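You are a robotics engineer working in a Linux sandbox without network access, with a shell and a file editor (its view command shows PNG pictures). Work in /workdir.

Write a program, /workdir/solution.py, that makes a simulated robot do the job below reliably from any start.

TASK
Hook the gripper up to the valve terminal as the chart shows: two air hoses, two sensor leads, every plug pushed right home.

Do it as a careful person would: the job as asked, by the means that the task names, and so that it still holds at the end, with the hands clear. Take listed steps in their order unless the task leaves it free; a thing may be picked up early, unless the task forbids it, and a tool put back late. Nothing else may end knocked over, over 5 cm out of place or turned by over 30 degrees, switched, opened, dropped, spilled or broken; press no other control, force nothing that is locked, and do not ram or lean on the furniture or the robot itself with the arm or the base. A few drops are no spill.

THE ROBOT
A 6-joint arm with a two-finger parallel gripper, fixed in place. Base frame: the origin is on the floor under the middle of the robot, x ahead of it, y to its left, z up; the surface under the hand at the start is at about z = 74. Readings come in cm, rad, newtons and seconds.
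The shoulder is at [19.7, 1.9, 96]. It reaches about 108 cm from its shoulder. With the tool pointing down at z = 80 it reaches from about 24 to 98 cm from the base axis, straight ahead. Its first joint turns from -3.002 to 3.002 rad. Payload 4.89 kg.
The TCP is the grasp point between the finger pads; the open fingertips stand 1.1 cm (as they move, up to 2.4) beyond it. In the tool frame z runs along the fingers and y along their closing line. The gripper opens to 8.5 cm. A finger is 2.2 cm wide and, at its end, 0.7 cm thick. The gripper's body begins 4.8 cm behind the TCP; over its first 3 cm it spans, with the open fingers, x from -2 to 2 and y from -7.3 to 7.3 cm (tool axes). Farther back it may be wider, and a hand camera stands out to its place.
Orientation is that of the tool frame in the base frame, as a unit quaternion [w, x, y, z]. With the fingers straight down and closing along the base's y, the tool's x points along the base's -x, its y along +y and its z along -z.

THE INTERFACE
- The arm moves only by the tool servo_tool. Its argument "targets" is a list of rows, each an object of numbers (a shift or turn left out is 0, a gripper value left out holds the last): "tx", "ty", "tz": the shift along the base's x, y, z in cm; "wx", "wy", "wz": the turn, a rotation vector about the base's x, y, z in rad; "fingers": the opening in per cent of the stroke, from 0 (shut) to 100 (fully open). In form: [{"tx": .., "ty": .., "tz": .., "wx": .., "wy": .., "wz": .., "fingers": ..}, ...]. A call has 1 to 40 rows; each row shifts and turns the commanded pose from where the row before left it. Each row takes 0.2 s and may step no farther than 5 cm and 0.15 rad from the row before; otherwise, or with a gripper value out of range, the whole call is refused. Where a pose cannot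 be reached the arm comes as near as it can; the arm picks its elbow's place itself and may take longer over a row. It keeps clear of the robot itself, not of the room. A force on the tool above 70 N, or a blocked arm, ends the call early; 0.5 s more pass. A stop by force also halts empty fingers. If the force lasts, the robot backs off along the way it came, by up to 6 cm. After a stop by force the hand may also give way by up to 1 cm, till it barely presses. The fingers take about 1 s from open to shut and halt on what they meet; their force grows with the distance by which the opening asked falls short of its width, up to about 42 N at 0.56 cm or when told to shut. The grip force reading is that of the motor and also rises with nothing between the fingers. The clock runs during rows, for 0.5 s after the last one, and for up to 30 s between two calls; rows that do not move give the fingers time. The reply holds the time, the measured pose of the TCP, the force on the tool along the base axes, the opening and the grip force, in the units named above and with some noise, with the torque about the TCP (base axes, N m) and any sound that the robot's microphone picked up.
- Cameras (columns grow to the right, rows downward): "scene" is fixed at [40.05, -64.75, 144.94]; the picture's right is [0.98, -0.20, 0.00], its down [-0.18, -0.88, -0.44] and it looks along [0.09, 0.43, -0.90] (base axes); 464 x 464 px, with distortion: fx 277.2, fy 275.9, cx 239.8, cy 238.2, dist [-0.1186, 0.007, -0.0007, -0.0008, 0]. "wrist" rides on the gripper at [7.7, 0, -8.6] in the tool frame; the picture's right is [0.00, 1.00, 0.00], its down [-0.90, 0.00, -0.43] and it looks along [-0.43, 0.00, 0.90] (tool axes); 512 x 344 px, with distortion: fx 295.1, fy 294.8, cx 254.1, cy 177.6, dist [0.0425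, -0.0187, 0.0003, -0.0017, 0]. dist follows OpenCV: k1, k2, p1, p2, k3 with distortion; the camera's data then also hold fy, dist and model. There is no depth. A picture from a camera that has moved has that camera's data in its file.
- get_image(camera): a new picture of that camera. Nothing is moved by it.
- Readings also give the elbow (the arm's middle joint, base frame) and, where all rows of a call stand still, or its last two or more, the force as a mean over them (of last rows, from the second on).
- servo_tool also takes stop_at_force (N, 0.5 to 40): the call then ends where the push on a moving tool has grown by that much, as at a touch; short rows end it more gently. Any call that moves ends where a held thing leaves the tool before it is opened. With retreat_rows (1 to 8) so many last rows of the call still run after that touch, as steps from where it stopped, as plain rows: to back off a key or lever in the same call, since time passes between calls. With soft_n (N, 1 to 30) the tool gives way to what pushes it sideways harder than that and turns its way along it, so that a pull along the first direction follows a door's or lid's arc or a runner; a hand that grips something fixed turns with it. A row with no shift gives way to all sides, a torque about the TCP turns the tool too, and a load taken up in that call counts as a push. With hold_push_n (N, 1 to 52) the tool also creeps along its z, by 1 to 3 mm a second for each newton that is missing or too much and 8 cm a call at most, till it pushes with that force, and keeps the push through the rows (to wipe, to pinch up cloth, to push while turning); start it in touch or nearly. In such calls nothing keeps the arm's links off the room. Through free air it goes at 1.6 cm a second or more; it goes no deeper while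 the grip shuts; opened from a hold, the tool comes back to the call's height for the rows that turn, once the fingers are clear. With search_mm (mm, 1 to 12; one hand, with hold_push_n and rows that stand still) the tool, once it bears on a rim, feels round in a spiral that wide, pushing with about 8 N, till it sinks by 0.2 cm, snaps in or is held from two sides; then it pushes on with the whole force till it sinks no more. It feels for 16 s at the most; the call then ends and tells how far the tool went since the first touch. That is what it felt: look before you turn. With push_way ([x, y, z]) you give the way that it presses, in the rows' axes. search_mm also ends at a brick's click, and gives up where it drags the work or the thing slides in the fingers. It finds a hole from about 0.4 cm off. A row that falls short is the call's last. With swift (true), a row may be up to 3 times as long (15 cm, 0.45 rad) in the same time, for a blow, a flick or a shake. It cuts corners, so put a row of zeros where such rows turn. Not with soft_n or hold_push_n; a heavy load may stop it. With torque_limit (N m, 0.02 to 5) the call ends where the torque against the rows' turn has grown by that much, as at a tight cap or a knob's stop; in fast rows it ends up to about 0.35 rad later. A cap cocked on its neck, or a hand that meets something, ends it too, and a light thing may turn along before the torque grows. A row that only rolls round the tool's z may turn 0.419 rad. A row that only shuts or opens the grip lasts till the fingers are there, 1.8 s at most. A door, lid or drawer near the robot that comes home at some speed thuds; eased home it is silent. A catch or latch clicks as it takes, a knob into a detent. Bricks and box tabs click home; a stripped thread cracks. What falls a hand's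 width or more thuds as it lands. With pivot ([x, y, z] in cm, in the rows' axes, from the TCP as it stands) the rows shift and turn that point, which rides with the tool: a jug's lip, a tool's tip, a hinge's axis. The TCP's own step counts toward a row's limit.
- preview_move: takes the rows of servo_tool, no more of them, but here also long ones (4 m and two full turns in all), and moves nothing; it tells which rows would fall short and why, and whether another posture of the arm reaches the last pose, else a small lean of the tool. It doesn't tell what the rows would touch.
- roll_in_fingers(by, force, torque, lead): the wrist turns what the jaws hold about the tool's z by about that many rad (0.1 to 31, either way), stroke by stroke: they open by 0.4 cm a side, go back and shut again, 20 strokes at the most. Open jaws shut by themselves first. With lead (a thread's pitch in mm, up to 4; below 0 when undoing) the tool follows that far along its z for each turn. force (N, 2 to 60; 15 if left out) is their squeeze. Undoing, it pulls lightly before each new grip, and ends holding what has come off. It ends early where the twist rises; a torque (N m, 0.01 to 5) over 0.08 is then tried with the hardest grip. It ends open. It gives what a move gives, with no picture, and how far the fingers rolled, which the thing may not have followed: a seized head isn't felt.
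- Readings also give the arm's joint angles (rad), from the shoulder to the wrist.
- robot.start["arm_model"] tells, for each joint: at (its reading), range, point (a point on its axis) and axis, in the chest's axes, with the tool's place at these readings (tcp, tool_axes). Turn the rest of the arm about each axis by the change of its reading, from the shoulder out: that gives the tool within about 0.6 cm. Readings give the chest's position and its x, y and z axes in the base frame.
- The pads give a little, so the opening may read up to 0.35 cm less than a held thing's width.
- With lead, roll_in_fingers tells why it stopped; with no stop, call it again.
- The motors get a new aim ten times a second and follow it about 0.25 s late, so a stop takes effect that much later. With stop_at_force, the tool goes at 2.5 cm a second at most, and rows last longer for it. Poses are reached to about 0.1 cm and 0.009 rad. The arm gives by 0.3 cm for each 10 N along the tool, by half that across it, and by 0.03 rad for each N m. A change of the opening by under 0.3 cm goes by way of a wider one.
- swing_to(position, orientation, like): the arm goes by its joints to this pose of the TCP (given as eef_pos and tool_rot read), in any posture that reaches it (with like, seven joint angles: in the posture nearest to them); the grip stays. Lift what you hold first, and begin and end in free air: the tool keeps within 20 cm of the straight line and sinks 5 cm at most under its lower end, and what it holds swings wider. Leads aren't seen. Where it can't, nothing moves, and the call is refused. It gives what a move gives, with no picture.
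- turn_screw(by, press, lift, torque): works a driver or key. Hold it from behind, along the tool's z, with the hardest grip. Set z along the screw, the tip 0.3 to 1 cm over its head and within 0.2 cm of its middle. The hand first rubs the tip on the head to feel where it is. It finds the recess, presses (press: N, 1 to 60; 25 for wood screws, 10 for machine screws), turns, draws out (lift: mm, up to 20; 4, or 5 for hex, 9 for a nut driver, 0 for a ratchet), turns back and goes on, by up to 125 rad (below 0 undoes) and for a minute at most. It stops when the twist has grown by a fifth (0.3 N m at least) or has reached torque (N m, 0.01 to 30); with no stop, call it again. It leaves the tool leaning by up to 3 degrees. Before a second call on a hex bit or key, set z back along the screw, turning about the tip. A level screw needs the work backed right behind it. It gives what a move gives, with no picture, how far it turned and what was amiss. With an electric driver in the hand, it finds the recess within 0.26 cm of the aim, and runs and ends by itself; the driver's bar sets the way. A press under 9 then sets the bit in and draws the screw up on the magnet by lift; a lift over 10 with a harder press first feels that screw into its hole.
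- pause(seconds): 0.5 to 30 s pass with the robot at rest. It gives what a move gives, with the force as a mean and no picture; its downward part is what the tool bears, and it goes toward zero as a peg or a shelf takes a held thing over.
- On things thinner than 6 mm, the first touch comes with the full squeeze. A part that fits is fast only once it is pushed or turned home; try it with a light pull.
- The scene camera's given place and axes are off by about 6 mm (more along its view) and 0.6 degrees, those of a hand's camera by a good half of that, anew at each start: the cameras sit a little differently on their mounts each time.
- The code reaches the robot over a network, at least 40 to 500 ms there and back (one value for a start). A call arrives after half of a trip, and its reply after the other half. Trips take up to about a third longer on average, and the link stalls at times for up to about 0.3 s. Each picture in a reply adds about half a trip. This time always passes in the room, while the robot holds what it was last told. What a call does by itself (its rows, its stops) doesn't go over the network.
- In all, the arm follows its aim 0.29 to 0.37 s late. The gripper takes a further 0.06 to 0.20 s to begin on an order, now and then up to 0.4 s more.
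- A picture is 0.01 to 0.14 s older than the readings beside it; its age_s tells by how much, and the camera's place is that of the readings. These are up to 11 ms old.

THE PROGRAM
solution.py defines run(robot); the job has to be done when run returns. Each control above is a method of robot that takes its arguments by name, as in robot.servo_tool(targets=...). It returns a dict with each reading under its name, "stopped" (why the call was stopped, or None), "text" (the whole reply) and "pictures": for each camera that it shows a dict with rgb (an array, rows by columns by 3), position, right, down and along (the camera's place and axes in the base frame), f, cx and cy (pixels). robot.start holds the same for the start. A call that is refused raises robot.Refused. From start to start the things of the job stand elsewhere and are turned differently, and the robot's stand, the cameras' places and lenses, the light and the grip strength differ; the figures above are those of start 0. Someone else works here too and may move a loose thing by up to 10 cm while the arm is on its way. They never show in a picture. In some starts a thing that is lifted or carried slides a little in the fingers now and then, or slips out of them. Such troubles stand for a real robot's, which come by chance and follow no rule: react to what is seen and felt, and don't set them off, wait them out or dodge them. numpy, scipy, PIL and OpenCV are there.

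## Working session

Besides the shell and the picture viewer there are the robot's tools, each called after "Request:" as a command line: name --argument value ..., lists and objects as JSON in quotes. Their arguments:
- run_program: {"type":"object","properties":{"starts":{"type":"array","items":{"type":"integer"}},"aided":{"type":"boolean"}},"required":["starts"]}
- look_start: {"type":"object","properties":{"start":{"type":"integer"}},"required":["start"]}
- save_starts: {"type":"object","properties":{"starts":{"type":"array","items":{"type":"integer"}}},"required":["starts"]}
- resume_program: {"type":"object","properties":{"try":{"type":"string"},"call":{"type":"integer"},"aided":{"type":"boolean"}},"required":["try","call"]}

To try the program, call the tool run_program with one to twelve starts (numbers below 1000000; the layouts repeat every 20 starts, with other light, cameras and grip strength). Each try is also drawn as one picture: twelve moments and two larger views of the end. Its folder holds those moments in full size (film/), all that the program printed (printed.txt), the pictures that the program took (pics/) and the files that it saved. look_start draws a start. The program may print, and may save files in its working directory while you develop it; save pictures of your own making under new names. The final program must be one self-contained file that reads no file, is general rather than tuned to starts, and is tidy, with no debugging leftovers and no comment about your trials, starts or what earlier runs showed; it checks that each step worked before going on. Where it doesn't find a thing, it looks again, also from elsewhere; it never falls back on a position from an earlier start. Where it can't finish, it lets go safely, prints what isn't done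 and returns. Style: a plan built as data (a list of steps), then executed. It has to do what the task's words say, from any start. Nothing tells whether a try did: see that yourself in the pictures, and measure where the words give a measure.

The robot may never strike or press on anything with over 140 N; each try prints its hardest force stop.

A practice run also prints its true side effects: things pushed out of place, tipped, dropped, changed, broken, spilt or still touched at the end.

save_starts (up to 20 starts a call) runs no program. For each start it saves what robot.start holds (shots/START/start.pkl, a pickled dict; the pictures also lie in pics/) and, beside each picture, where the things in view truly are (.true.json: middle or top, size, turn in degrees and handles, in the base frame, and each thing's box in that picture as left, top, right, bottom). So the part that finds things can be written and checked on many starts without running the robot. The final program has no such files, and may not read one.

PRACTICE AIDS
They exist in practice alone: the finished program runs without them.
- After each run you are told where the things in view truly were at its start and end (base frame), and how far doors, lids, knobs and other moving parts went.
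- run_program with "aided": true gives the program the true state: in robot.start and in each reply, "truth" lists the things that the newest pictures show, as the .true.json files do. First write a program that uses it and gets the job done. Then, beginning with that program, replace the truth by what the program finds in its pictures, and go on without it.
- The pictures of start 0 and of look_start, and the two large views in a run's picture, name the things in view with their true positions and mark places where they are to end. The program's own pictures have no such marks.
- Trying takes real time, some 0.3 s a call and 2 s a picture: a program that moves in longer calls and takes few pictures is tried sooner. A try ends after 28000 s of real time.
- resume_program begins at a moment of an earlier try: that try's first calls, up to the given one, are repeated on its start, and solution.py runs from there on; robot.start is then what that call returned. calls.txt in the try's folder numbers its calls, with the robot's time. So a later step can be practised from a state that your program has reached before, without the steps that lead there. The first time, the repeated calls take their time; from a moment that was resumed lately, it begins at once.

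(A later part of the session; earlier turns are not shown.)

```bash
cd /workdir && wc -l src/*.py && cat src/a_head.py && cat src/f_job.py
```

```text
  103 src/a_head.py
  136 src/b_geom.py
  124 src/c_ports.py
  160 src/d_leads.py
  155 src/e_hand.py
  374 src/f_job.py
 1052 total
"""Hooks the gripper up to the valve terminal: two air hoses and two sensor leads.

The wrist camera finds the ports and the plugs. Each plug is picked from the table, pushed into
its port and tried with a light pull. A plug that the hand cannot get at is first towed into the
open by its cable. Lengths are in cm and angles in degrees; heights count from the table top.
"""

import functools
import itertools

import cv2
import numpy as np
from scipy import ndimage
from scipy.optimize import least_squares
from scipy.spatial.transform import Rotation

# The chart: each lead's colour and the two ports that it joins.
CHART = {
    "red": ("CLOSE", "A"),
    "blue": ("OPEN", "B"),
    "yellow": ("S1", "IN 1"),
    "green": ("S2", "IN 2"),
}

# Each step is a method of Job with its arguments.
PLAN = [
    ("survey",),
    ("connect", "red"),
    ("connect", "blue"),
    ("connect", "yellow"),
    ("connect", "green"),
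    ("inspect",),
]

# The port faces, each read from left to right.
BLOCKS = {
    "gripper": (("S1", "sensor"), ("S2", "sensor"), ("OPEN", "air"), ("CLOSE", "air")),
    "terminal": (("A", "air"), ("B", "air"), ("IN 1", "sensor"), ("IN 2", "sensor")),
}
PORT_PITCH = 3.6
PORT_HEIGHT = 4.5

# Hue and saturation of each lead, seen against the grey of the table.
COLOURS = {"red": (3, 1.2), "blue": (-141, 0.8), "yellow": (46, 1.05), "green": (127, 0.7)}

PLUG_LENGTH = 3.0
PLUG_RADIUS = 0.75
PLUG_REST = 0.68
BOOT_LENGTH = 1.0
PIN_LENGTH = 1.3

# What the hand keeps away from, in the bench frame: x from and to, y from and to, top.
FIXTURES = [
    (0.0, 11.0, -18.0, 18.0, 7.8),     # both blocks
    (4.5, 9.5, -21.0, 21.0, 1.5),      # their lugs
    (1.0, 11.0, -17.5, -3.0, 13.0),    # the valves
    (1.5, 11.0, 5.5, 15.0, 20.0),      # the gripper's cylinder and jaws
    (10.0, 60.0, -35.0, 35.0, 45.0),   # the chart and the supply cable
    (-40.0, 60.0, 49.0, 90.0, 90.0),   # the wall
]

# The open strip of table in front of the blocks, where plugs are towed and laid down.
STRIP_X = (-17.0, -7.0)
STRIP_Y = (-38.0, 38.0)

TABLE = 74.0
UP = np.array([0.0, 0.0, 1.0])

# The arm: a point on its first joint's axis, and how far its wrist stands beside that axis.
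FIRST_JOINT = np.array([6.0, 0.0, 0.0])
WRIST_OFFSET = 13.8

# The hand: its stroke, its shut fingers' reach beyond the TCP and its camera.
STROKE = 8.5
FINGER_REACH = 2.38
FINGER_HALF_WIDTH = 1.1
FINGER_THICKNESS = 0.7
CAMERA_AT = np.array([7.7, 0.0, -8.6])
CAMERA_LEAN = 25.4

# How a plug is held. At the ports before the gripper's jaws the hand leans more, to clear them.
GRASP_LEAN = 4.0
GRASP_LEAN_AT = {"S2": 12.0, "OPEN": 12.0}
GRASP_BEHIND = 0.4
PLUG_OPENING = 2.6
CABLE_OPENING = 1.6

# Heights of the TCP: to look down from, to pass over everything, and to carry a plug.
LOOK_HEIGHT = 26.0
PASS_HEIGHT = 23.0
CARRY_HEIGHT = 10.5

# Forces in N: that tell a touch, that end a careful move, that push a plug home, and that try it.
TOUCH_FORCE = 3.0
GUARD_FORCE = 7.0
PUSH_FORCE = 20.0
PULL_FORCE = 4.0


class Trouble(Exception):
    """A step did not work out."""


# --------------------------------------------------------------------- job

class Job:
    """The steps of the plan.

    Once the ports are found, all is in the bench frame: its origin lies on the table between
    the two blocks, x points into their port faces and y along them to the left.
    """

    STATIONS = [(0, -27), (0, 27), (-8, 0), (10, -33), (10, 33), (-14, -27), (-14, 27)]

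    def __init__(self, robot):
        self.robot = robot
        self.arm = Arm(robot)
        self.homes = {}      # port: where a plug sits when it is right home
        self.seated = set()  # ports with their plug home
        self.last_seen = {}  # colour: where a loose plug of it was seen
        self.snags = []      # places where a cable was taken before

    def missing(self, colour):
        return [port for port in CHART[colour] if port not in self.seated]

    # ------------------------------------------------------------ the ports

    def survey(self):
        """Finds the ports and sets up the bench frame."""
        arm = self.arm
        bearing = bench_bearing(View(self.robot.start["pictures"]["scene"], arm.frame))
        bearings = [b for b in (bearing, heading_of(arm.position)) if b is not None]
        for turn, bearing in itertools.product((0, -25, 25), bearings + [np.mean(bearings)]):
            arm.move(45 * level(bearing) + 34 * UP, (bearing + turn, 25), STROKE)
            view = arm.look()
            blocks = find_blocks(view, bearing + turn)
            if len(blocks) == len(BLOCKS) and abs(wrap(blocks["gripper"].heading - blocks["terminal"].heading)) < 20:
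                try:
                    return self.measure(view, blocks)
                except Trouble as trouble:
                    print(f"looking again: {trouble}")
        raise Trouble("the ports were not found")

    def measure(self, first, blocks):
        arm = self.arm

        def middle_and_heading():
            left, right = blocks["gripper"].middle, blocks["terminal"].middle
            return left, right, (left + right) / 2, heading_of(left - right) - 90

        left, right, middle, heading = middle_and_heading()
        if abs(wrap(heading - blocks["gripper"].heading)) > 20:
            raise Trouble("the two rows of ports are not side by side")
        pictures = [first.picture]
        for point, turn, lean, away in ((middle, 0, 25, 30), (left, -30, 30, 21), (left, 10, 5, 22),
                                        (right, -10, 5, 22), (right, 30, 30, 21)):
            arm.move(aimed_at(point, heading + turn, lean, away), (heading + turn, lean))
            pictures.append(arm.look().picture)
        blocks, arm.mount = calibrate(pictures, arm.frame, blocks)
        _, _, middle, heading = middle_and_heading()
        bench = Frame(*middle[:2], heading)
        for colour, ports in CHART.items():
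            for port, block in itertools.product(ports, blocks.values()):
                if port in block.ports:
                    home = bench.point(block.ports[port] - block.inward * PLUG_LENGTH / 2 + arm.frame.origin)
                    self.homes[port] = Plug(colour, home, block.heading - heading)
        arm.work_in(bench)

    # -------------------------------------------------------- finding plugs

    def scan(self, centre):
        """Looks down on a part of the table from three places."""
        self.arm.rise_to(PASS_HEIGHT)
        x, y = np.clip(centre[0], -14, 0), np.clip(centre[1], -38, 32)
        side = 1 if self.arm.position[1] > y else -1
        views = []
        for back, aside, lean in ((-6, 8 * side, -2), (2, 0, -20), (-6, -8 * side, -2)):
            self.arm.move(np.array([x + back, y + aside, LOOK_HEIGHT]), (0, lean), STROKE)
            views.append(self.arm.look())
        scan = Scan(views, (x, y))
        for colour, points in scan.points.items():
            low = points[points[:, 2] < 1.5]
            if len(low) > 300 and colour not in self.last_seen:
                self.last_seen[colour] = low[low[:, 0] > np.percentile(low[:, 0], 80)].mean(axis=0)
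        return scan

    def loose_plugs(self, scan, colour):
        seated = [self.homes[port].middle for port in CHART[colour] if port in self.seated]
        return [plug for plug in scan.plugs(colour) if all(distance(plug.middle, home) > 1.2 for home in seated)]

    def find(self, colour):
        """A scan, and the loose plugs of a lead in it."""
        wanted = len(self.missing(colour))
        centres = [self.last_seen[colour]] if colour in self.last_seen else []
        centres += sorted(self.STATIONS, key=lambda station: abs(station[1] - centres[0][1]) if centres else 0)
        for centre in centres:
            scan = self.scan(centre)
            plugs = self.loose_plugs(scan, colour)[:wanted]
            if plugs:
                middle = np.mean([plug.middle for plug in plugs], axis=0)
                if len(plugs) < wanted or np.any(np.abs(middle[:2] - centre[:2]) > (12, 9)):
                    scan = self.scan(middle)
                    plugs = self.loose_plugs(scan, colour)[:wanted]
            if plugs:
                self.last_seen[colour] = np.mean([plug.middle for plug in plugs], axis=0)
                return scan, plugs
        raise Trouble(f"no loose {colour} plug was found")

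    def assign(self, plugs):
        """Pairs of plug and port, in the order of work.

        The far port is served first, with the plug that lies toward it: so the lead is not
        twisted, and its other plug does not end up under it.
        """
        side = np.mean([plug.middle[1] for plug in plugs])
        ports = sorted(self.missing(plugs[0].colour), key=lambda port: -abs(self.homes[port].middle[1] - side))
        toward = np.sign(self.homes[ports[0]].middle[1])
        return list(zip(sorted(plugs, key=lambda plug: -toward * plug.middle[1]), ports))

    # ------------------------------------------------------- freeing a plug

    def free(self, grasp, margin=0.0):
        """Whether the arm reaches a pose, clear of the fixtures and of the plugs in their ports."""
        rows = [self.homes[port].middle[1] for port in self.seated]
        boxes = np.array(FIXTURES + [(-4.2, 0.0, y - 1, y + 1, PORT_HEIGHT + 1) for y in rows])
        return self.arm.reaches(grasp) and grasp.room(boxes) > 0.6 + margin

    def within_reach(self, plug, port, clutter, margin=0.0):
        """Whether the hand can take a plug without meeting anything else."""
        grasp = Grasp.of_plug(plug, port)
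        over_pin = np.linalg.norm((clutter - plug.ahead(PLUG_LENGTH / 2 + 0.4))[:, :2], axis=1) < 1.2 + margin
        return (self.free(grasp, margin) and grasp.finger_room(clutter) > margin
                and not np.any(clutter[over_pin, 2] > plug.middle[2]))

    def drawback(self, plug, port, clutter):
        """A cost for each way in which a plug would lie badly."""
        x, y, _ = plug.middle
        outside = max(STRIP_X[0] - x, 0) * 3 + max(x - STRIP_X[1], 0) + max(STRIP_Y[0] - y, y - STRIP_Y[1], 0) * 3
        return 3 * outside + sum(weight for margin, weight in ((0.0, 30), (0.7, 10), (1.5, 8))
                                 if not self.within_reach(plug, port, clutter, margin))

    def cable_grasps(self, scan, plug, cable):
        """Ways to take a plug's cable: each with its cost, its place and the cable's heading."""
        for i in range(1, len(cable) - 1):
            tangent = heading_of(cable[i - 1] - cable[i + 1])
            clutter = scan.clutter(plug, cable[max(i - 3, 0):i + 4])
            options = []
            for turn, skew, lean in itertools.product((0, 180), (0, -25, 25), (0, 8)):
                grasp = Grasp.of_cable(cable[i], tangent + turn, skew, lean)
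                tightness = 0.2 - grasp.finger_room(clutter)
                if tightness < 0.7 and self.free(grasp):
                    options.append((0.3 * abs(skew) + lean + 0.02 * abs(wrap(grasp.heading)) + 40 * max(tightness, 0), grasp))
            if options:
                cost, grasp = min(options, key=lambda option: option[0])
                snags = sum(distance(grasp.position, snag) < 2.5 for snag in self.snags)
                yield cost + 0.8 * i + 3 * cable[i][2] + 15 * snags, grasp, tangent

    def plan_tow(self, scan, plug, port):
        """The grasp on a plug's cable and the pull that bring the plug best into the open."""
        cable = scan.trace(plug)
        clutter = scan.clutter(plug, cable)
        anchors = [self.homes[name].middle for name in CHART[plug.colour] if name in self.seated]
        lying = Plug(plug.colour, [*plug.middle[:2], PLUG_REST], plug.heading)
        best, lowest = None, np.inf
        for first, grasp, tangent in self.cable_grasps(scan, plug, cable):
            for length, turn in itertools.product((4, 6, 8, 11, 14, 17, 20, 24), range(-80, 81, 16)):
                pull = -length * level(tangent + turn)
                cost = first + length * (1 + abs(turn) / 120)
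                cost += sum(3 * max(distance(grasp.position + pull, a) - distance(grasp.position, a), 0) for a in anchors)
                path = [grasp.shifted(part * pull + 1.5 * UP) for part in (0.25, 0.5, 0.75, 1)]
                if cost >= lowest or path[-1].position[0] < -32 or not all(self.free(g, -0.2) for g in path):
                    continue
                cost += self.drawback(lying.shifted(pull), port, clutter) + 4 * sum(g.finger_room(clutter) < 0 for g in path)
                if cost < lowest:
                    best, lowest = (grasp, pull), cost
        if best is None:
            raise Trouble(f"the hand cannot get at the {plug.colour} plug or its cable")
        return best

    def tow(self, scan, plug, port):
        """Draws a plug into the open by its cable, which is stiff enough to keep its shape."""
        arm = self.arm
        grasp, pull = self.plan_tow(scan, plug, port)
        self.snags.append(grasp.position)
        self.hover(grasp)
        self.close_on(grasp)
        stopped = arm.shift(1.5 * UP, force=GUARD_FORCE) or arm.shift(pull, step=2, force=GUARD_FORCE)
        arm.shift((grasp.position[2] + 0.3 - arm.position[2]) * UP, step=0.5, force=TOUCH_FORCE)
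        arm.grip(grasp.opening + 0.4)
        self.last_seen[plug.colour] = plug.middle + arm.position - grasp.position
        if stopped:
            raise Trouble(f"the {plug.colour} cable would not come further")

    def resting_place(self, scan, plug, port):
        """Where a plug can lie flat and free, near where it lay."""
        clutter = scan.clutter(plug, scan.trace(plug))
        places = [Plug(plug.colour, (x, plug.middle[1] + dy, PLUG_REST), np.clip(plug.heading, -45, 45))
                  for x in np.linspace(*STRIP_X, 5) for dy in range(-14, 15, 2)]
        return min(places, key=lambda place: distance(place.middle, plug.middle) + self.drawback(place, port, clutter))

    # ------------------------------------------------------ handling a plug

    def hover(self, grasp):
        self.arm.move(np.array([*grasp.position[:2], PASS_HEIGHT]), grasp.attitude, grasp.opening)
        if self.arm.move(grasp.position + 6.5 * UP):
            raise Trouble("the hand met something on its way down")

    def close_on(self, grasp):
        """Comes down, till the fingertips touch the table if the grasp lies on it, and shuts."""
        arm = self.arm
        on_table = grasp.position[2] < FINGER_REACH + 0.3
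        if not arm.move(grasp.position + 2 * UP, grasp.attitude, step=1, force=GUARD_FORCE):
            arm.move(grasp.position - 0.6 * on_table * UP, step=0.2, force=TOUCH_FORCE)
        if arm.position[2] > grasp.position[2] + 0.25:
            raise Trouble("the fingers met something on their way down")
        arm.grip(0)

    def holding(self):
        return 1.1 < self.arm.opening < 1.8

    def pick(self, scan, plug, port):
        """Takes a plug, after a last look at it."""
        self.hover(Grasp.of_plug(plug, port))
        view = self.arm.look()
        if not plug.likeness(view) > 0.4:
            raise Trouble(f"the {plug.colour} plug is no longer where it was")
        grasp = Grasp.of_plug(plug.fitted([*scan.views, view]).settled(), port)
        self.close_on(grasp)
        if not self.holding():
            self.arm.grip(PLUG_OPENING)
            raise Trouble(f"the fingers did not close on the {plug.colour} plug alone")

    def carry(self, goal, lane):
        """Takes the held plug to a pose, by a lane in front of the blocks."""
        arm = self.arm
        x, y, z = arm.position
        height, ahead = max(CARRY_HEIGHT, z), (0, goal.lean)
        legs = [((x, y, height), None), ((min(x, lane), y, height), ahead), ((lane, goal.position[1], height), ahead),
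                ((*goal.position[:2], height), goal.attitude), (goal.position, goal.attitude)]
        for place, attitude in legs:
            stopped = arm.move(np.array(place), attitude, step=2, force=GUARD_FORCE)
            if not self.holding():
                raise Trouble("the plug slipped out of the fingers")
            if stopped:
                raise Trouble("the plug or its cable caught on something")

    def insert(self, port):
        """Pushes the held plug in till it snaps, tries it with a light pull and lets go."""
        arm, home = self.arm, self.homes[port]
        seat = Grasp.of_plug(home, port)
        before = seat.shifted(0.12 * UP - (PIN_LENGTH + 1.0) * home.way)
        self.carry(before, lane=-15 if len(self.missing(home.colour)) > 1 else -8)
        for spiral_mm in (5, 10):
            snaps = arm.snaps
            arm.move(before.position + 0.7 * home.way, seat.attitude, step=0.3, force=GUARD_FORCE)
            arm.press_into(home.way, PUSH_FORCE, spiral_mm)
            if arm.snaps > snaps and self.sits_fast(home):
                return self.leave(port)
            arm.shift((before.position - arm.position) @ home.way * home.way, step=0.3, force=PUSH_FORCE)
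            if not self.holding():
                raise Trouble("the plug slipped out of the fingers")
            if (seat.position - arm.position) @ home.way < 0.6:
                return self.leave(port)
        raise Trouble(f"the plug did not snap into {port}")

    def sits_fast(self, home):
        """Whether the held plug is at its port and resists a light pull."""
        arm, deepest = self.arm, self.arm.position
        stopped = arm.shift(-0.8 * home.way, step=0.1, force=PULL_FORCE)
        return bool(stopped) and (deepest - arm.position) @ home.way < 0.3 and abs(deepest[1] - home.middle[1]) < 1

    def leave(self, port):
        self.seated.add(port)
        self.arm.grip(PLUG_OPENING - 0.2)
        self.arm.shift(8 * UP - 1.5 * self.homes[port].way)

    def put_down(self, place, port):
        """Lays a held plug on the table, at a place if it can be brought there, and opens."""
        arm, grasp = self.arm, Grasp.of_plug(place, port)
        if self.holding():
            try:
                self.carry(grasp.shifted(UP), lane=-8)
            except Trouble as trouble:
                print(f"putting the plug down here: {trouble}")
            arm.shift((grasp.position[2] - arm.position[2]) * UP, step=0.5, force=TOUCH_FORCE)
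        arm.grip(PLUG_OPENING)
        self.last_seen[place.colour] = arm.position

    def plug_in(self, scan, plug, port):
        self.pick(scan, plug, port)
        try:
            if plug.middle[2] > PLUG_REST:
                raise Trouble(f"the {plug.colour} plug did not lie flat, so it is laid down and taken anew")
            self.insert(port)
        except Trouble:
            self.put_down(self.resting_place(scan, plug, port), port)
            raise

    def push_home(self, plug, port):
        """Takes a plug that stands out of its port and pushes it the rest of the way."""
        arm, home = self.arm, self.homes[port]
        grasp = Grasp.of_plug(home.shifted(((plug.middle - home.middle) @ home.way - 0.1) * home.way), port)
        self.hover(grasp)
        self.close_on(grasp)
        arm.press_into(home.way, 1.5 * PUSH_FORCE, 2)
        if self.sits_fast(home):
            return self.leave(port)
        arm.shift(-(PIN_LENGTH + 1.0) * home.way, step=0.3, force=PUSH_FORCE)
        self.put_down(Plug(plug.colour, (STRIP_X[1] - 3, 2 * home.middle[1], PLUG_REST), 0), port)

    # ------------------------------------------------------------ the steps

    def connect(self, colour):
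        """Plugs in both ends of a lead, looking afresh before each move."""
        setbacks, forward = 0, 2
        for _ in range(20):
            if not self.missing(colour):
                return
            scan, plugs = self.find(colour)
            (plug, port), *trailing = self.assign(plugs)
            standing = [(p, name) for p in plugs for name in self.missing(colour)
                        if distance(p.middle, self.homes[name].middle) < PIN_LENGTH + 0.3]
            try:
                if standing:
                    self.push_home(*standing[0])
                elif forward and trailing and trailing[0][0].middle[0] > STRIP_X[1] + 2:
                    forward -= 1
                    self.tow(scan, *trailing[0])
                elif setbacks % 3 == 2 or not self.within_reach(plug, port, scan.clutter(plug, scan.trace(plug, 3))):
                    self.tow(scan, plug, port)
                    setbacks = 0
                else:
                    self.plug_in(scan, plug, port)
                    setbacks = 0
            except Trouble as trouble:
                setbacks += 1
                print(f"trying again: {trouble}")
        if self.missing(colour):
            raise Trouble(f"the {colour} lead would not go in")

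    def inspect(self):
        """Looks whether every plug sits right home, and sees to those that do not."""
        for rounds_left in (2, 1, 0):
            scan = self.scan((-4, 0))
            self.seated = {port for port, home in self.homes.items() if self.shows_home(scan, home)}
            if len(self.seated) == len(self.homes) or not rounds_left:
                return
            for colour in CHART:
                if any(port in self.seated for port in CHART[colour]):
                    self.last_seen[colour] = np.array([-4.0, 0.0, 0.0])
                self.connect(colour)

    def shows_home(self, scan, home):
        seen = home.fitted(scan.views)
        off = seen.middle - home.middle
        likeness = [value for value in map(seen.likeness, scan.views) if np.isfinite(value)]
        return bool(likeness) and np.mean(likeness) > 0.4 and off @ home.way > -0.17 and np.linalg.norm(off) < 0.8

    def withdraw(self):
        """Lets go and lifts the hand clear."""
        if self.homes:
            self.arm.grip(max(self.arm.opening, PLUG_OPENING))
            self.arm.rise_to(LOOK_HEIGHT)


def run(robot):
    job = Job(robot)
    for name, *arguments in PLAN:
        try:
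            getattr(job, name)(*arguments)
        except (Trouble, robot.Refused) as trouble:
            print(f"{' '.join([name, *arguments])}: {trouble}")
            if not job.homes:
                break
    job.withdraw()
    undone = [f"{colour} plug in {port}" for colour in CHART for port in job.missing(colour)]
    print("Not done: " + ", ".join(undone) if undone else "All eight plugs are home.")
```

```bash
cd /workdir && cat src/e_hand.py && cat dev/build.sh dev/sum.sh dev/logger.py
```

```text
# ---------------------------------------------------------------- the hand

def hand_outline():
    """Points on the nearly shut hand, its camera and the wrist, in the tool frame."""
    sections = np.array([(FINGER_REACH, 1.1, 2.0), (0.0, 1.2, 2.8), (-2.0, 1.6, 4.6), (-4.5, 2.0, 6.5), (-8.4, 2.5, 6.5)])
    rim = np.array([(x, y) for x in (-1, 0, 1) for y in np.linspace(-1, 1, 7)])
    points = [(x * np.interp(-z, -sections[:, 0], sections[:, 1]), y * np.interp(-z, -sections[:, 0], sections[:, 2]), z)
              for z in np.linspace(FINGER_REACH, -8.4, 10) for x, y in rim]
    points += [6.3 * level(turn) + z * UP for z in (-8.5, -12, -16, -20) for turn in range(0, 360, 20)]
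    points += [CAMERA_AT + corner for corner in itertools.product((-2, 2.5), (-4.5, 0, 4.5), (1.0, -4.0))]
    return np.array(points)


HAND = hand_outline()


def clearance(points, boxes):
    """The least distance from any of the points to any of the boxes."""
    points = points.reshape(-1, 1, 3)
    outside = np.stack([np.maximum(boxes[:, 0] - points[..., 0], points[..., 0] - boxes[:, 1]),
                        np.maximum(boxes[:, 2] - points[..., 1], points[..., 1] - boxes[:, 3]),
                        points[..., 2] - boxes[:, 4]], -1)
    return float(np.linalg.norm(np.maximum(outside, 0), axis=-1).min())


class Grasp:
    """A pose of the hand, with the opening that it comes down with."""

    def __init__(self, position, heading, lean, opening):
        self.position, self.heading, self.lean, self.opening = position, heading, lean, opening
        self.attitude, self.axes = (heading, lean), tool_axes(heading, lean)

    @classmethod
    def of_plug(cls, plug, port):
        """Across the plug's body, so deep that the fingertips just meet a table under it."""
        lean = GRASP_LEAN_AT.get(port, GRASP_LEAN) + np.clip(plug.rise, -20, 20)
        c, s = np.cos(np.radians(lean)), np.sin(np.radians(lean))
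        depth = FINGER_REACH + (FINGER_HALF_WIDTH * abs(s) - PLUG_REST) / c
        return cls(plug.ahead(-GRASP_BEHIND) - depth * tool_axes(plug.heading, lean)[:, 2], plug.heading, lean, PLUG_OPENING)

    @classmethod
    def of_cable(cls, point, tangent, skew=0.0, lean=0.0):
        """Across a cable; askew, the fingers come down wider and bend it as they shut."""
        axes = tool_axes(tangent + skew, lean)
        tips = (point[2] - 0.9 if point[2] > 1.4 else 0.0) + FINGER_HALF_WIDTH * np.sin(np.radians(lean))
        opening = CABLE_OPENING + 2 * FINGER_HALF_WIDTH * np.tan(np.radians(abs(skew)))
        return cls(np.array([*point[:2], tips]) - FINGER_REACH * axes[:, 2], tangent + skew, lean, opening)

    def shifted(self, by):
        return Grasp(self.position + by, self.heading, self.lean, self.opening)

    def room(self, boxes):
        return clearance(self.position + HAND @ self.axes.T, boxes)

    def finger_room(self, clutter):
        """How far the fingers, and the gap between them, stay from these points on the way down."""
        tips = self.position + FINGER_REACH * self.axes[:, 2]
        along, aside, up = ((clutter - tips) @ level_axes(self.heading)).T
        behind = np.clip(up, 0, 3) * np.tan(np.radians(self.lean))
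        gaps = np.maximum(np.maximum(along, -along - behind) - FINGER_HALF_WIDTH,
                          np.abs(aside) - self.opening / 2 - FINGER_THICKNESS)
        return float(gaps[up > -0.7].min(initial=np.inf))


# --------------------------------------------------------------------- arm

def percent_open(opening):
    return float(min(opening / STROKE, 1.0) * 100)


class Arm:
    """Moves the tool by position, heading and lean in a frame, and takes pictures."""

    def __init__(self, robot):
        self.robot = robot
        self.reading = robot.start
        self.mount = np.zeros(6)
        self.snaps = 0
        self.work_in(Frame())

    def work_in(self, frame):
        self.frame = frame
        self.take(self.reading)

    def take(self, reading):
        w, x, y, z = reading["tool_rot"]
        self.reading = reading
        self.position = self.frame.point(reading["eef_pos"])
        self.axes = self.frame.axes.T @ Rotation.from_quat([x, y, z, w]).as_matrix()
        self.opening = reading["grip_width"]

    def servo(self, rows, **options):
        """Runs rows; returns why they were stopped, or None."""
        self.take(self.robot.servo_tool(targets=rows, **options))
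        self.snaps += any(line.startswith("heard") and "snap" in line for line in self.reading["text"].splitlines())
        return self.reading["stopped"]

    def neutral(self, position):
        """The heading at which the last joint stands in the middle of its range."""
        outward = (position - self.frame.point(FIRST_JOINT))[:2]
        return heading_of(outward) - np.degrees(np.arcsin(min(1.0, WRIST_OFFSET / np.linalg.norm(outward))))

    def unwound(self, heading, position):
        neutral = self.neutral(position)
        return neutral + wrap(heading - neutral)

    def reaches(self, grasp):
        radius = np.linalg.norm((grasp.position - self.frame.point(np.zeros(3)))[:2])
        return 28 < radius < 95 and abs(wrap(grasp.heading - self.neutral(grasp.position))) < 150

    def move(self, position, attitude=None, opening=None, step=4.0, force=None):
        """Goes straight to a position, and to a heading and lean; returns why it stopped, or None."""
        heading = self.unwound(heading_of(self.axes[:, 1]) - 90, self.position)
        first = np.array([heading, np.degrees(np.arctan2(self.axes[:, 2] @ level(heading), -self.axes[2, 2]))])
        change = np.zeros(2) if attitude is None else [self.unwound(attitude[0], position), attitude[1]] - first
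        count = int(max(distance(position, self.position) / step, np.linalg.norm(change) / 7)) + 1
        rows, axes = [], self.axes
        for part in np.arange(1, count + 1) / count:
            goal = axes if attitude is None else tool_axes(*(first + part * change))
            values = [*self.frame.to_base((position - self.position) / count),
                      *self.frame.to_base(Rotation.from_matrix(goal @ axes.T).as_rotvec())]
            rows.append(dict(zip(("tx", "ty", "tz", "wx", "wy", "wz"), map(float, values))))
            axes = goal
        if opening is not None:
            rows[0]["fingers"] = percent_open(opening)
        options = {"stop_at_force": force} if force else {}
        for start in range(0, count, 38):
            stopped = self.servo(rows[start:start + 38] + [{}] * (start + 38 >= count), **options)
            if stopped:
                return stopped
        return None

    def shift(self, by, **options):
        return self.move(self.position + by, **options)

    def rise_to(self, height):
        if self.position[2] < height - 0.5:
            self.shift((height - self.position[2]) * UP)

    def grip(self, opening):
        self.servo([{"fingers": percent_open(opening)}])

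    def press_into(self, way, force, spiral_mm):
        """Pushes along a way and feels round for a hole."""
        self.servo([{}] * 3, hold_push_n=force, push_way=self.frame.to_base(way).tolist(), search_mm=spiral_mm)

    def look(self):
        view = View(self.robot.get_image(camera="wrist")["pictures"]["wrist"], self.frame, self.mount)
        reach = np.interp(self.opening, (3.0, STROKE), (FINGER_REACH, 1.1))
        tips = np.array([(FINGER_HALF_WIDTH + 0.2, side * max(self.opening / 2 - 0.3, 0.3), reach + 0.3) for side in (-1, 1)])
        (left, row), (right, _) = np.maximum(view.project(self.position + tips @ self.axes.T), 0).astype(int)
        view.hidden[row:, :left] = view.hidden[row:, right:] = True
        return view


#!/bin/bash
cd /workdir; cat src/*.py > dev/core.py; cat dev/core.py "$@" > solution.py
#!/bin/bash
# compact digest of run logs
for d in /workdir/runs/$1; do echo "== $(basename $d)"; python3 - "$d" <<'P'
import sys,re
out=[]
for l in open(sys.argv[1]+'/log.txt'):
    l=l.rstrip()
    m=re.match(r't(\d+) find (\w+) \[(.*?), (.*?), (.*?)\] (h\S+) (r\S+) -> (.*) pics \[(\d+)',l)
    if m: out.append(f"\nt{m[1]} {m[2][0]} ({m[3]},{m[4]}{'' if m[5]=='0.7' else ','+m[5]+' '+m[7]}) {m[6]}>{m[8]} #{m[9]}"); continue
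    m=re.match(r'\s+grip (\S+) err \[(.*?), (.*?), (.*?)\]',l)
    if m: out.append(f" g{m[1]}"+(f" ez{m[4]}" if abs(float(m[4]))>.15 else '')); continue
    m=re.match(r'\s+carried (\S+)',l)
    if m: out.append(f" c{m[1]}"); continue
    m=re.match(r'\s+press (\w+) (\S+) off \[(.*?)\] w (\S+) pic (\d+)',l)
    if m: out.append(f" {'SNAP' if m[1]=='True' else 'NOSNAP #'+m[5]} {m[2]} [{m[3].replace(' ','')}]"); continue
    out.append(' '+re.sub(r'stopped in row \d+: ','',l.strip()).replace('the force on the tool changed by as much as was asked; th','guard').replace(', ',',')[:150])
print(re.sub(r'\.0(?=[,\]])','',''.join(out).strip()))
P
done


# ---- dev logging
import pickle, time, traceback
LOG = {'ev': []}
def _say(*a): LOG.setdefault('txt', []).append(' '.join(str(x) for x in a))
def _r(x, n=2): return np.round(np.asarray(x, float), n).tolist()
_look = Arm.look
def look(self):
    v = _look(self)
    LOG['ev'].append(dict(k='pic', pic=v.picture, hidden=np.packbits(v.hidden), pos=self.position, axes=self.axes, opening=self.opening, t=self.reading['t'], tag=LOG.get('tag')))
    v.n = len(LOG['ev']) - 1
    return v
Arm.look = look
_servo = Arm.servo
def servo(self, rows, **o):
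    st = _servo(self, rows, **o); r = self.reading
    LOG['calls'] = LOG.get('calls', 0) + 1
    quiet = o.get('stop_at_force') in (TOUCH_FORCE, PULL_FORCE) or 'snap' in r['text']
    if (st or 'heard' in r['text']) and not (quiet and st and ('changed by' in st or 'sank' in st)): _say('      stop', r['t'], _r(self.position), 'w', self.opening, 'F', _r(np.array(r['force']) @ self.frame.axes, 1), [l for l in r['text'].split('\n') if l.startswith(('heard', 'the tool went'))], str(st)[:75])
    return st
Arm.servo = servo
def _wrap(name, before=None, after=None):
    f = getattr(Job, name)
    def g(self, *a, **k):
        LOG['tag'] = name
        try: r = f(self, *a, **k)
        except Trouble as t:
            _say('   !!', name, self.arm.reading['t'], t); raise
        if after: after(self, r, *a)
        return r
    setattr(Job, name, g)
def _p(p): return f"{p.colour} {_r(p.middle,1)} h{p.heading:.0f} r{p.rise:.0f}"
_assign = Job.assign
def assign(s, plugs):
    r = _assign(s, plugs); _say(f"t{s.arm.reading['t']:.0f} find", _p(r[0][0]), '->', r[0][1], 'pics', [LOG['n0']]); [_say('   +', _r(p.middle[:2], 0), f'h{p.heading:.0f}') for p, _ in r[1:]]
    return r
Job.assign = assign
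_wrap('find', after=lambda s, r, c: LOG.update(n0=r[0].views[0].n))
_wrap('resting_place', after=lambda s, r, *a: _say('   rest', _p(r)))
_wrap('push_home', after=lambda s, r, *a: _say('   pushed home'))
_wrap('shows_home', after=lambda s, r, sc, h: r or _say('   NOT HOME', _p(h), _r(h.fitted(sc.views).middle - h.middle), sc.views[0].n))
_wrap('scan', after=lambda s, r, c: LOG['ev'].append(dict(k='scan', views=[v.n for v in r.views], corner=r.corner)))
_wrap('plan_tow', after=lambda s, r, *a: _say('   tow', _r(r[0].position[:2], 0), f'h{r[0].heading:.0f}' + ('*' if r[0].opening > CABLE_OPENING or r[0].lean else ''), 'by', _r(r[1][:2], 0)))
_wrap('close_on', after=lambda s, r, g: (_say('   grip', s.arm.opening, 'err', _r((s.arm.position - g.position) @ level_axes(g.heading)), 'F', s.arm.reading['force'], 'pic', s.arm.look().n)))
_wrap('carry', after=lambda s, r, g, *a: _say('   carried', s.arm.opening, 'err', _r(s.arm.position - g.position), 'pic', s.arm.look().n))
_wrap('tow'); _wrap('pick'); _wrap('put_down'); _wrap('insert')
_press = Arm.press_into
def press_into(self, way, f, sp):
    p0, t0 = self.position, self.reading['t']; n = self.snaps; _press(self, way, f, sp); r = self.snaps > n
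    _say('   press', r, f"{self.reading['t']-t0:.1f}s", 'off', _r(self.position - LOG['seat']), 'w', self.opening, 'pic', self.look().n)
    return r
Arm.press_into = press_into
_ins = Job.insert
def insert(self, port):
    LOG['seat'] = Grasp.of_plug(self.homes[port], port).position
    return _ins(self, port)
Job.insert = insert
_init = Job.__init__
def init(self, robot): _init(self, robot); LOG['job'] = self
Job.__init__ = init
_run = run
def run(robot):
    try: _run(robot)
    except Exception: _say(traceback.format_exc()); print(traceback.format_exc()[-600:])
    job = LOG.pop('job')
    LOG.update(origin=job.arm.frame.origin, heading=heading_of(job.arm.frame.axes[:, 0]), mount=job.arm.mount, homes={k: (p.colour, p.middle, p.heading) for k, p in job.homes.items()})
    for e in LOG['ev']:
        if e['k'] == 'pic': e['pic'] = dict(e['pic'], rgb=cv2.imencode('.png', e['pic']['rgb'])[1])
    pickle.dump(LOG, open('log.pkl', 'wb')); open('log.txt', 'w').write('\n'.join(LOG['txt']) + '\n')
```

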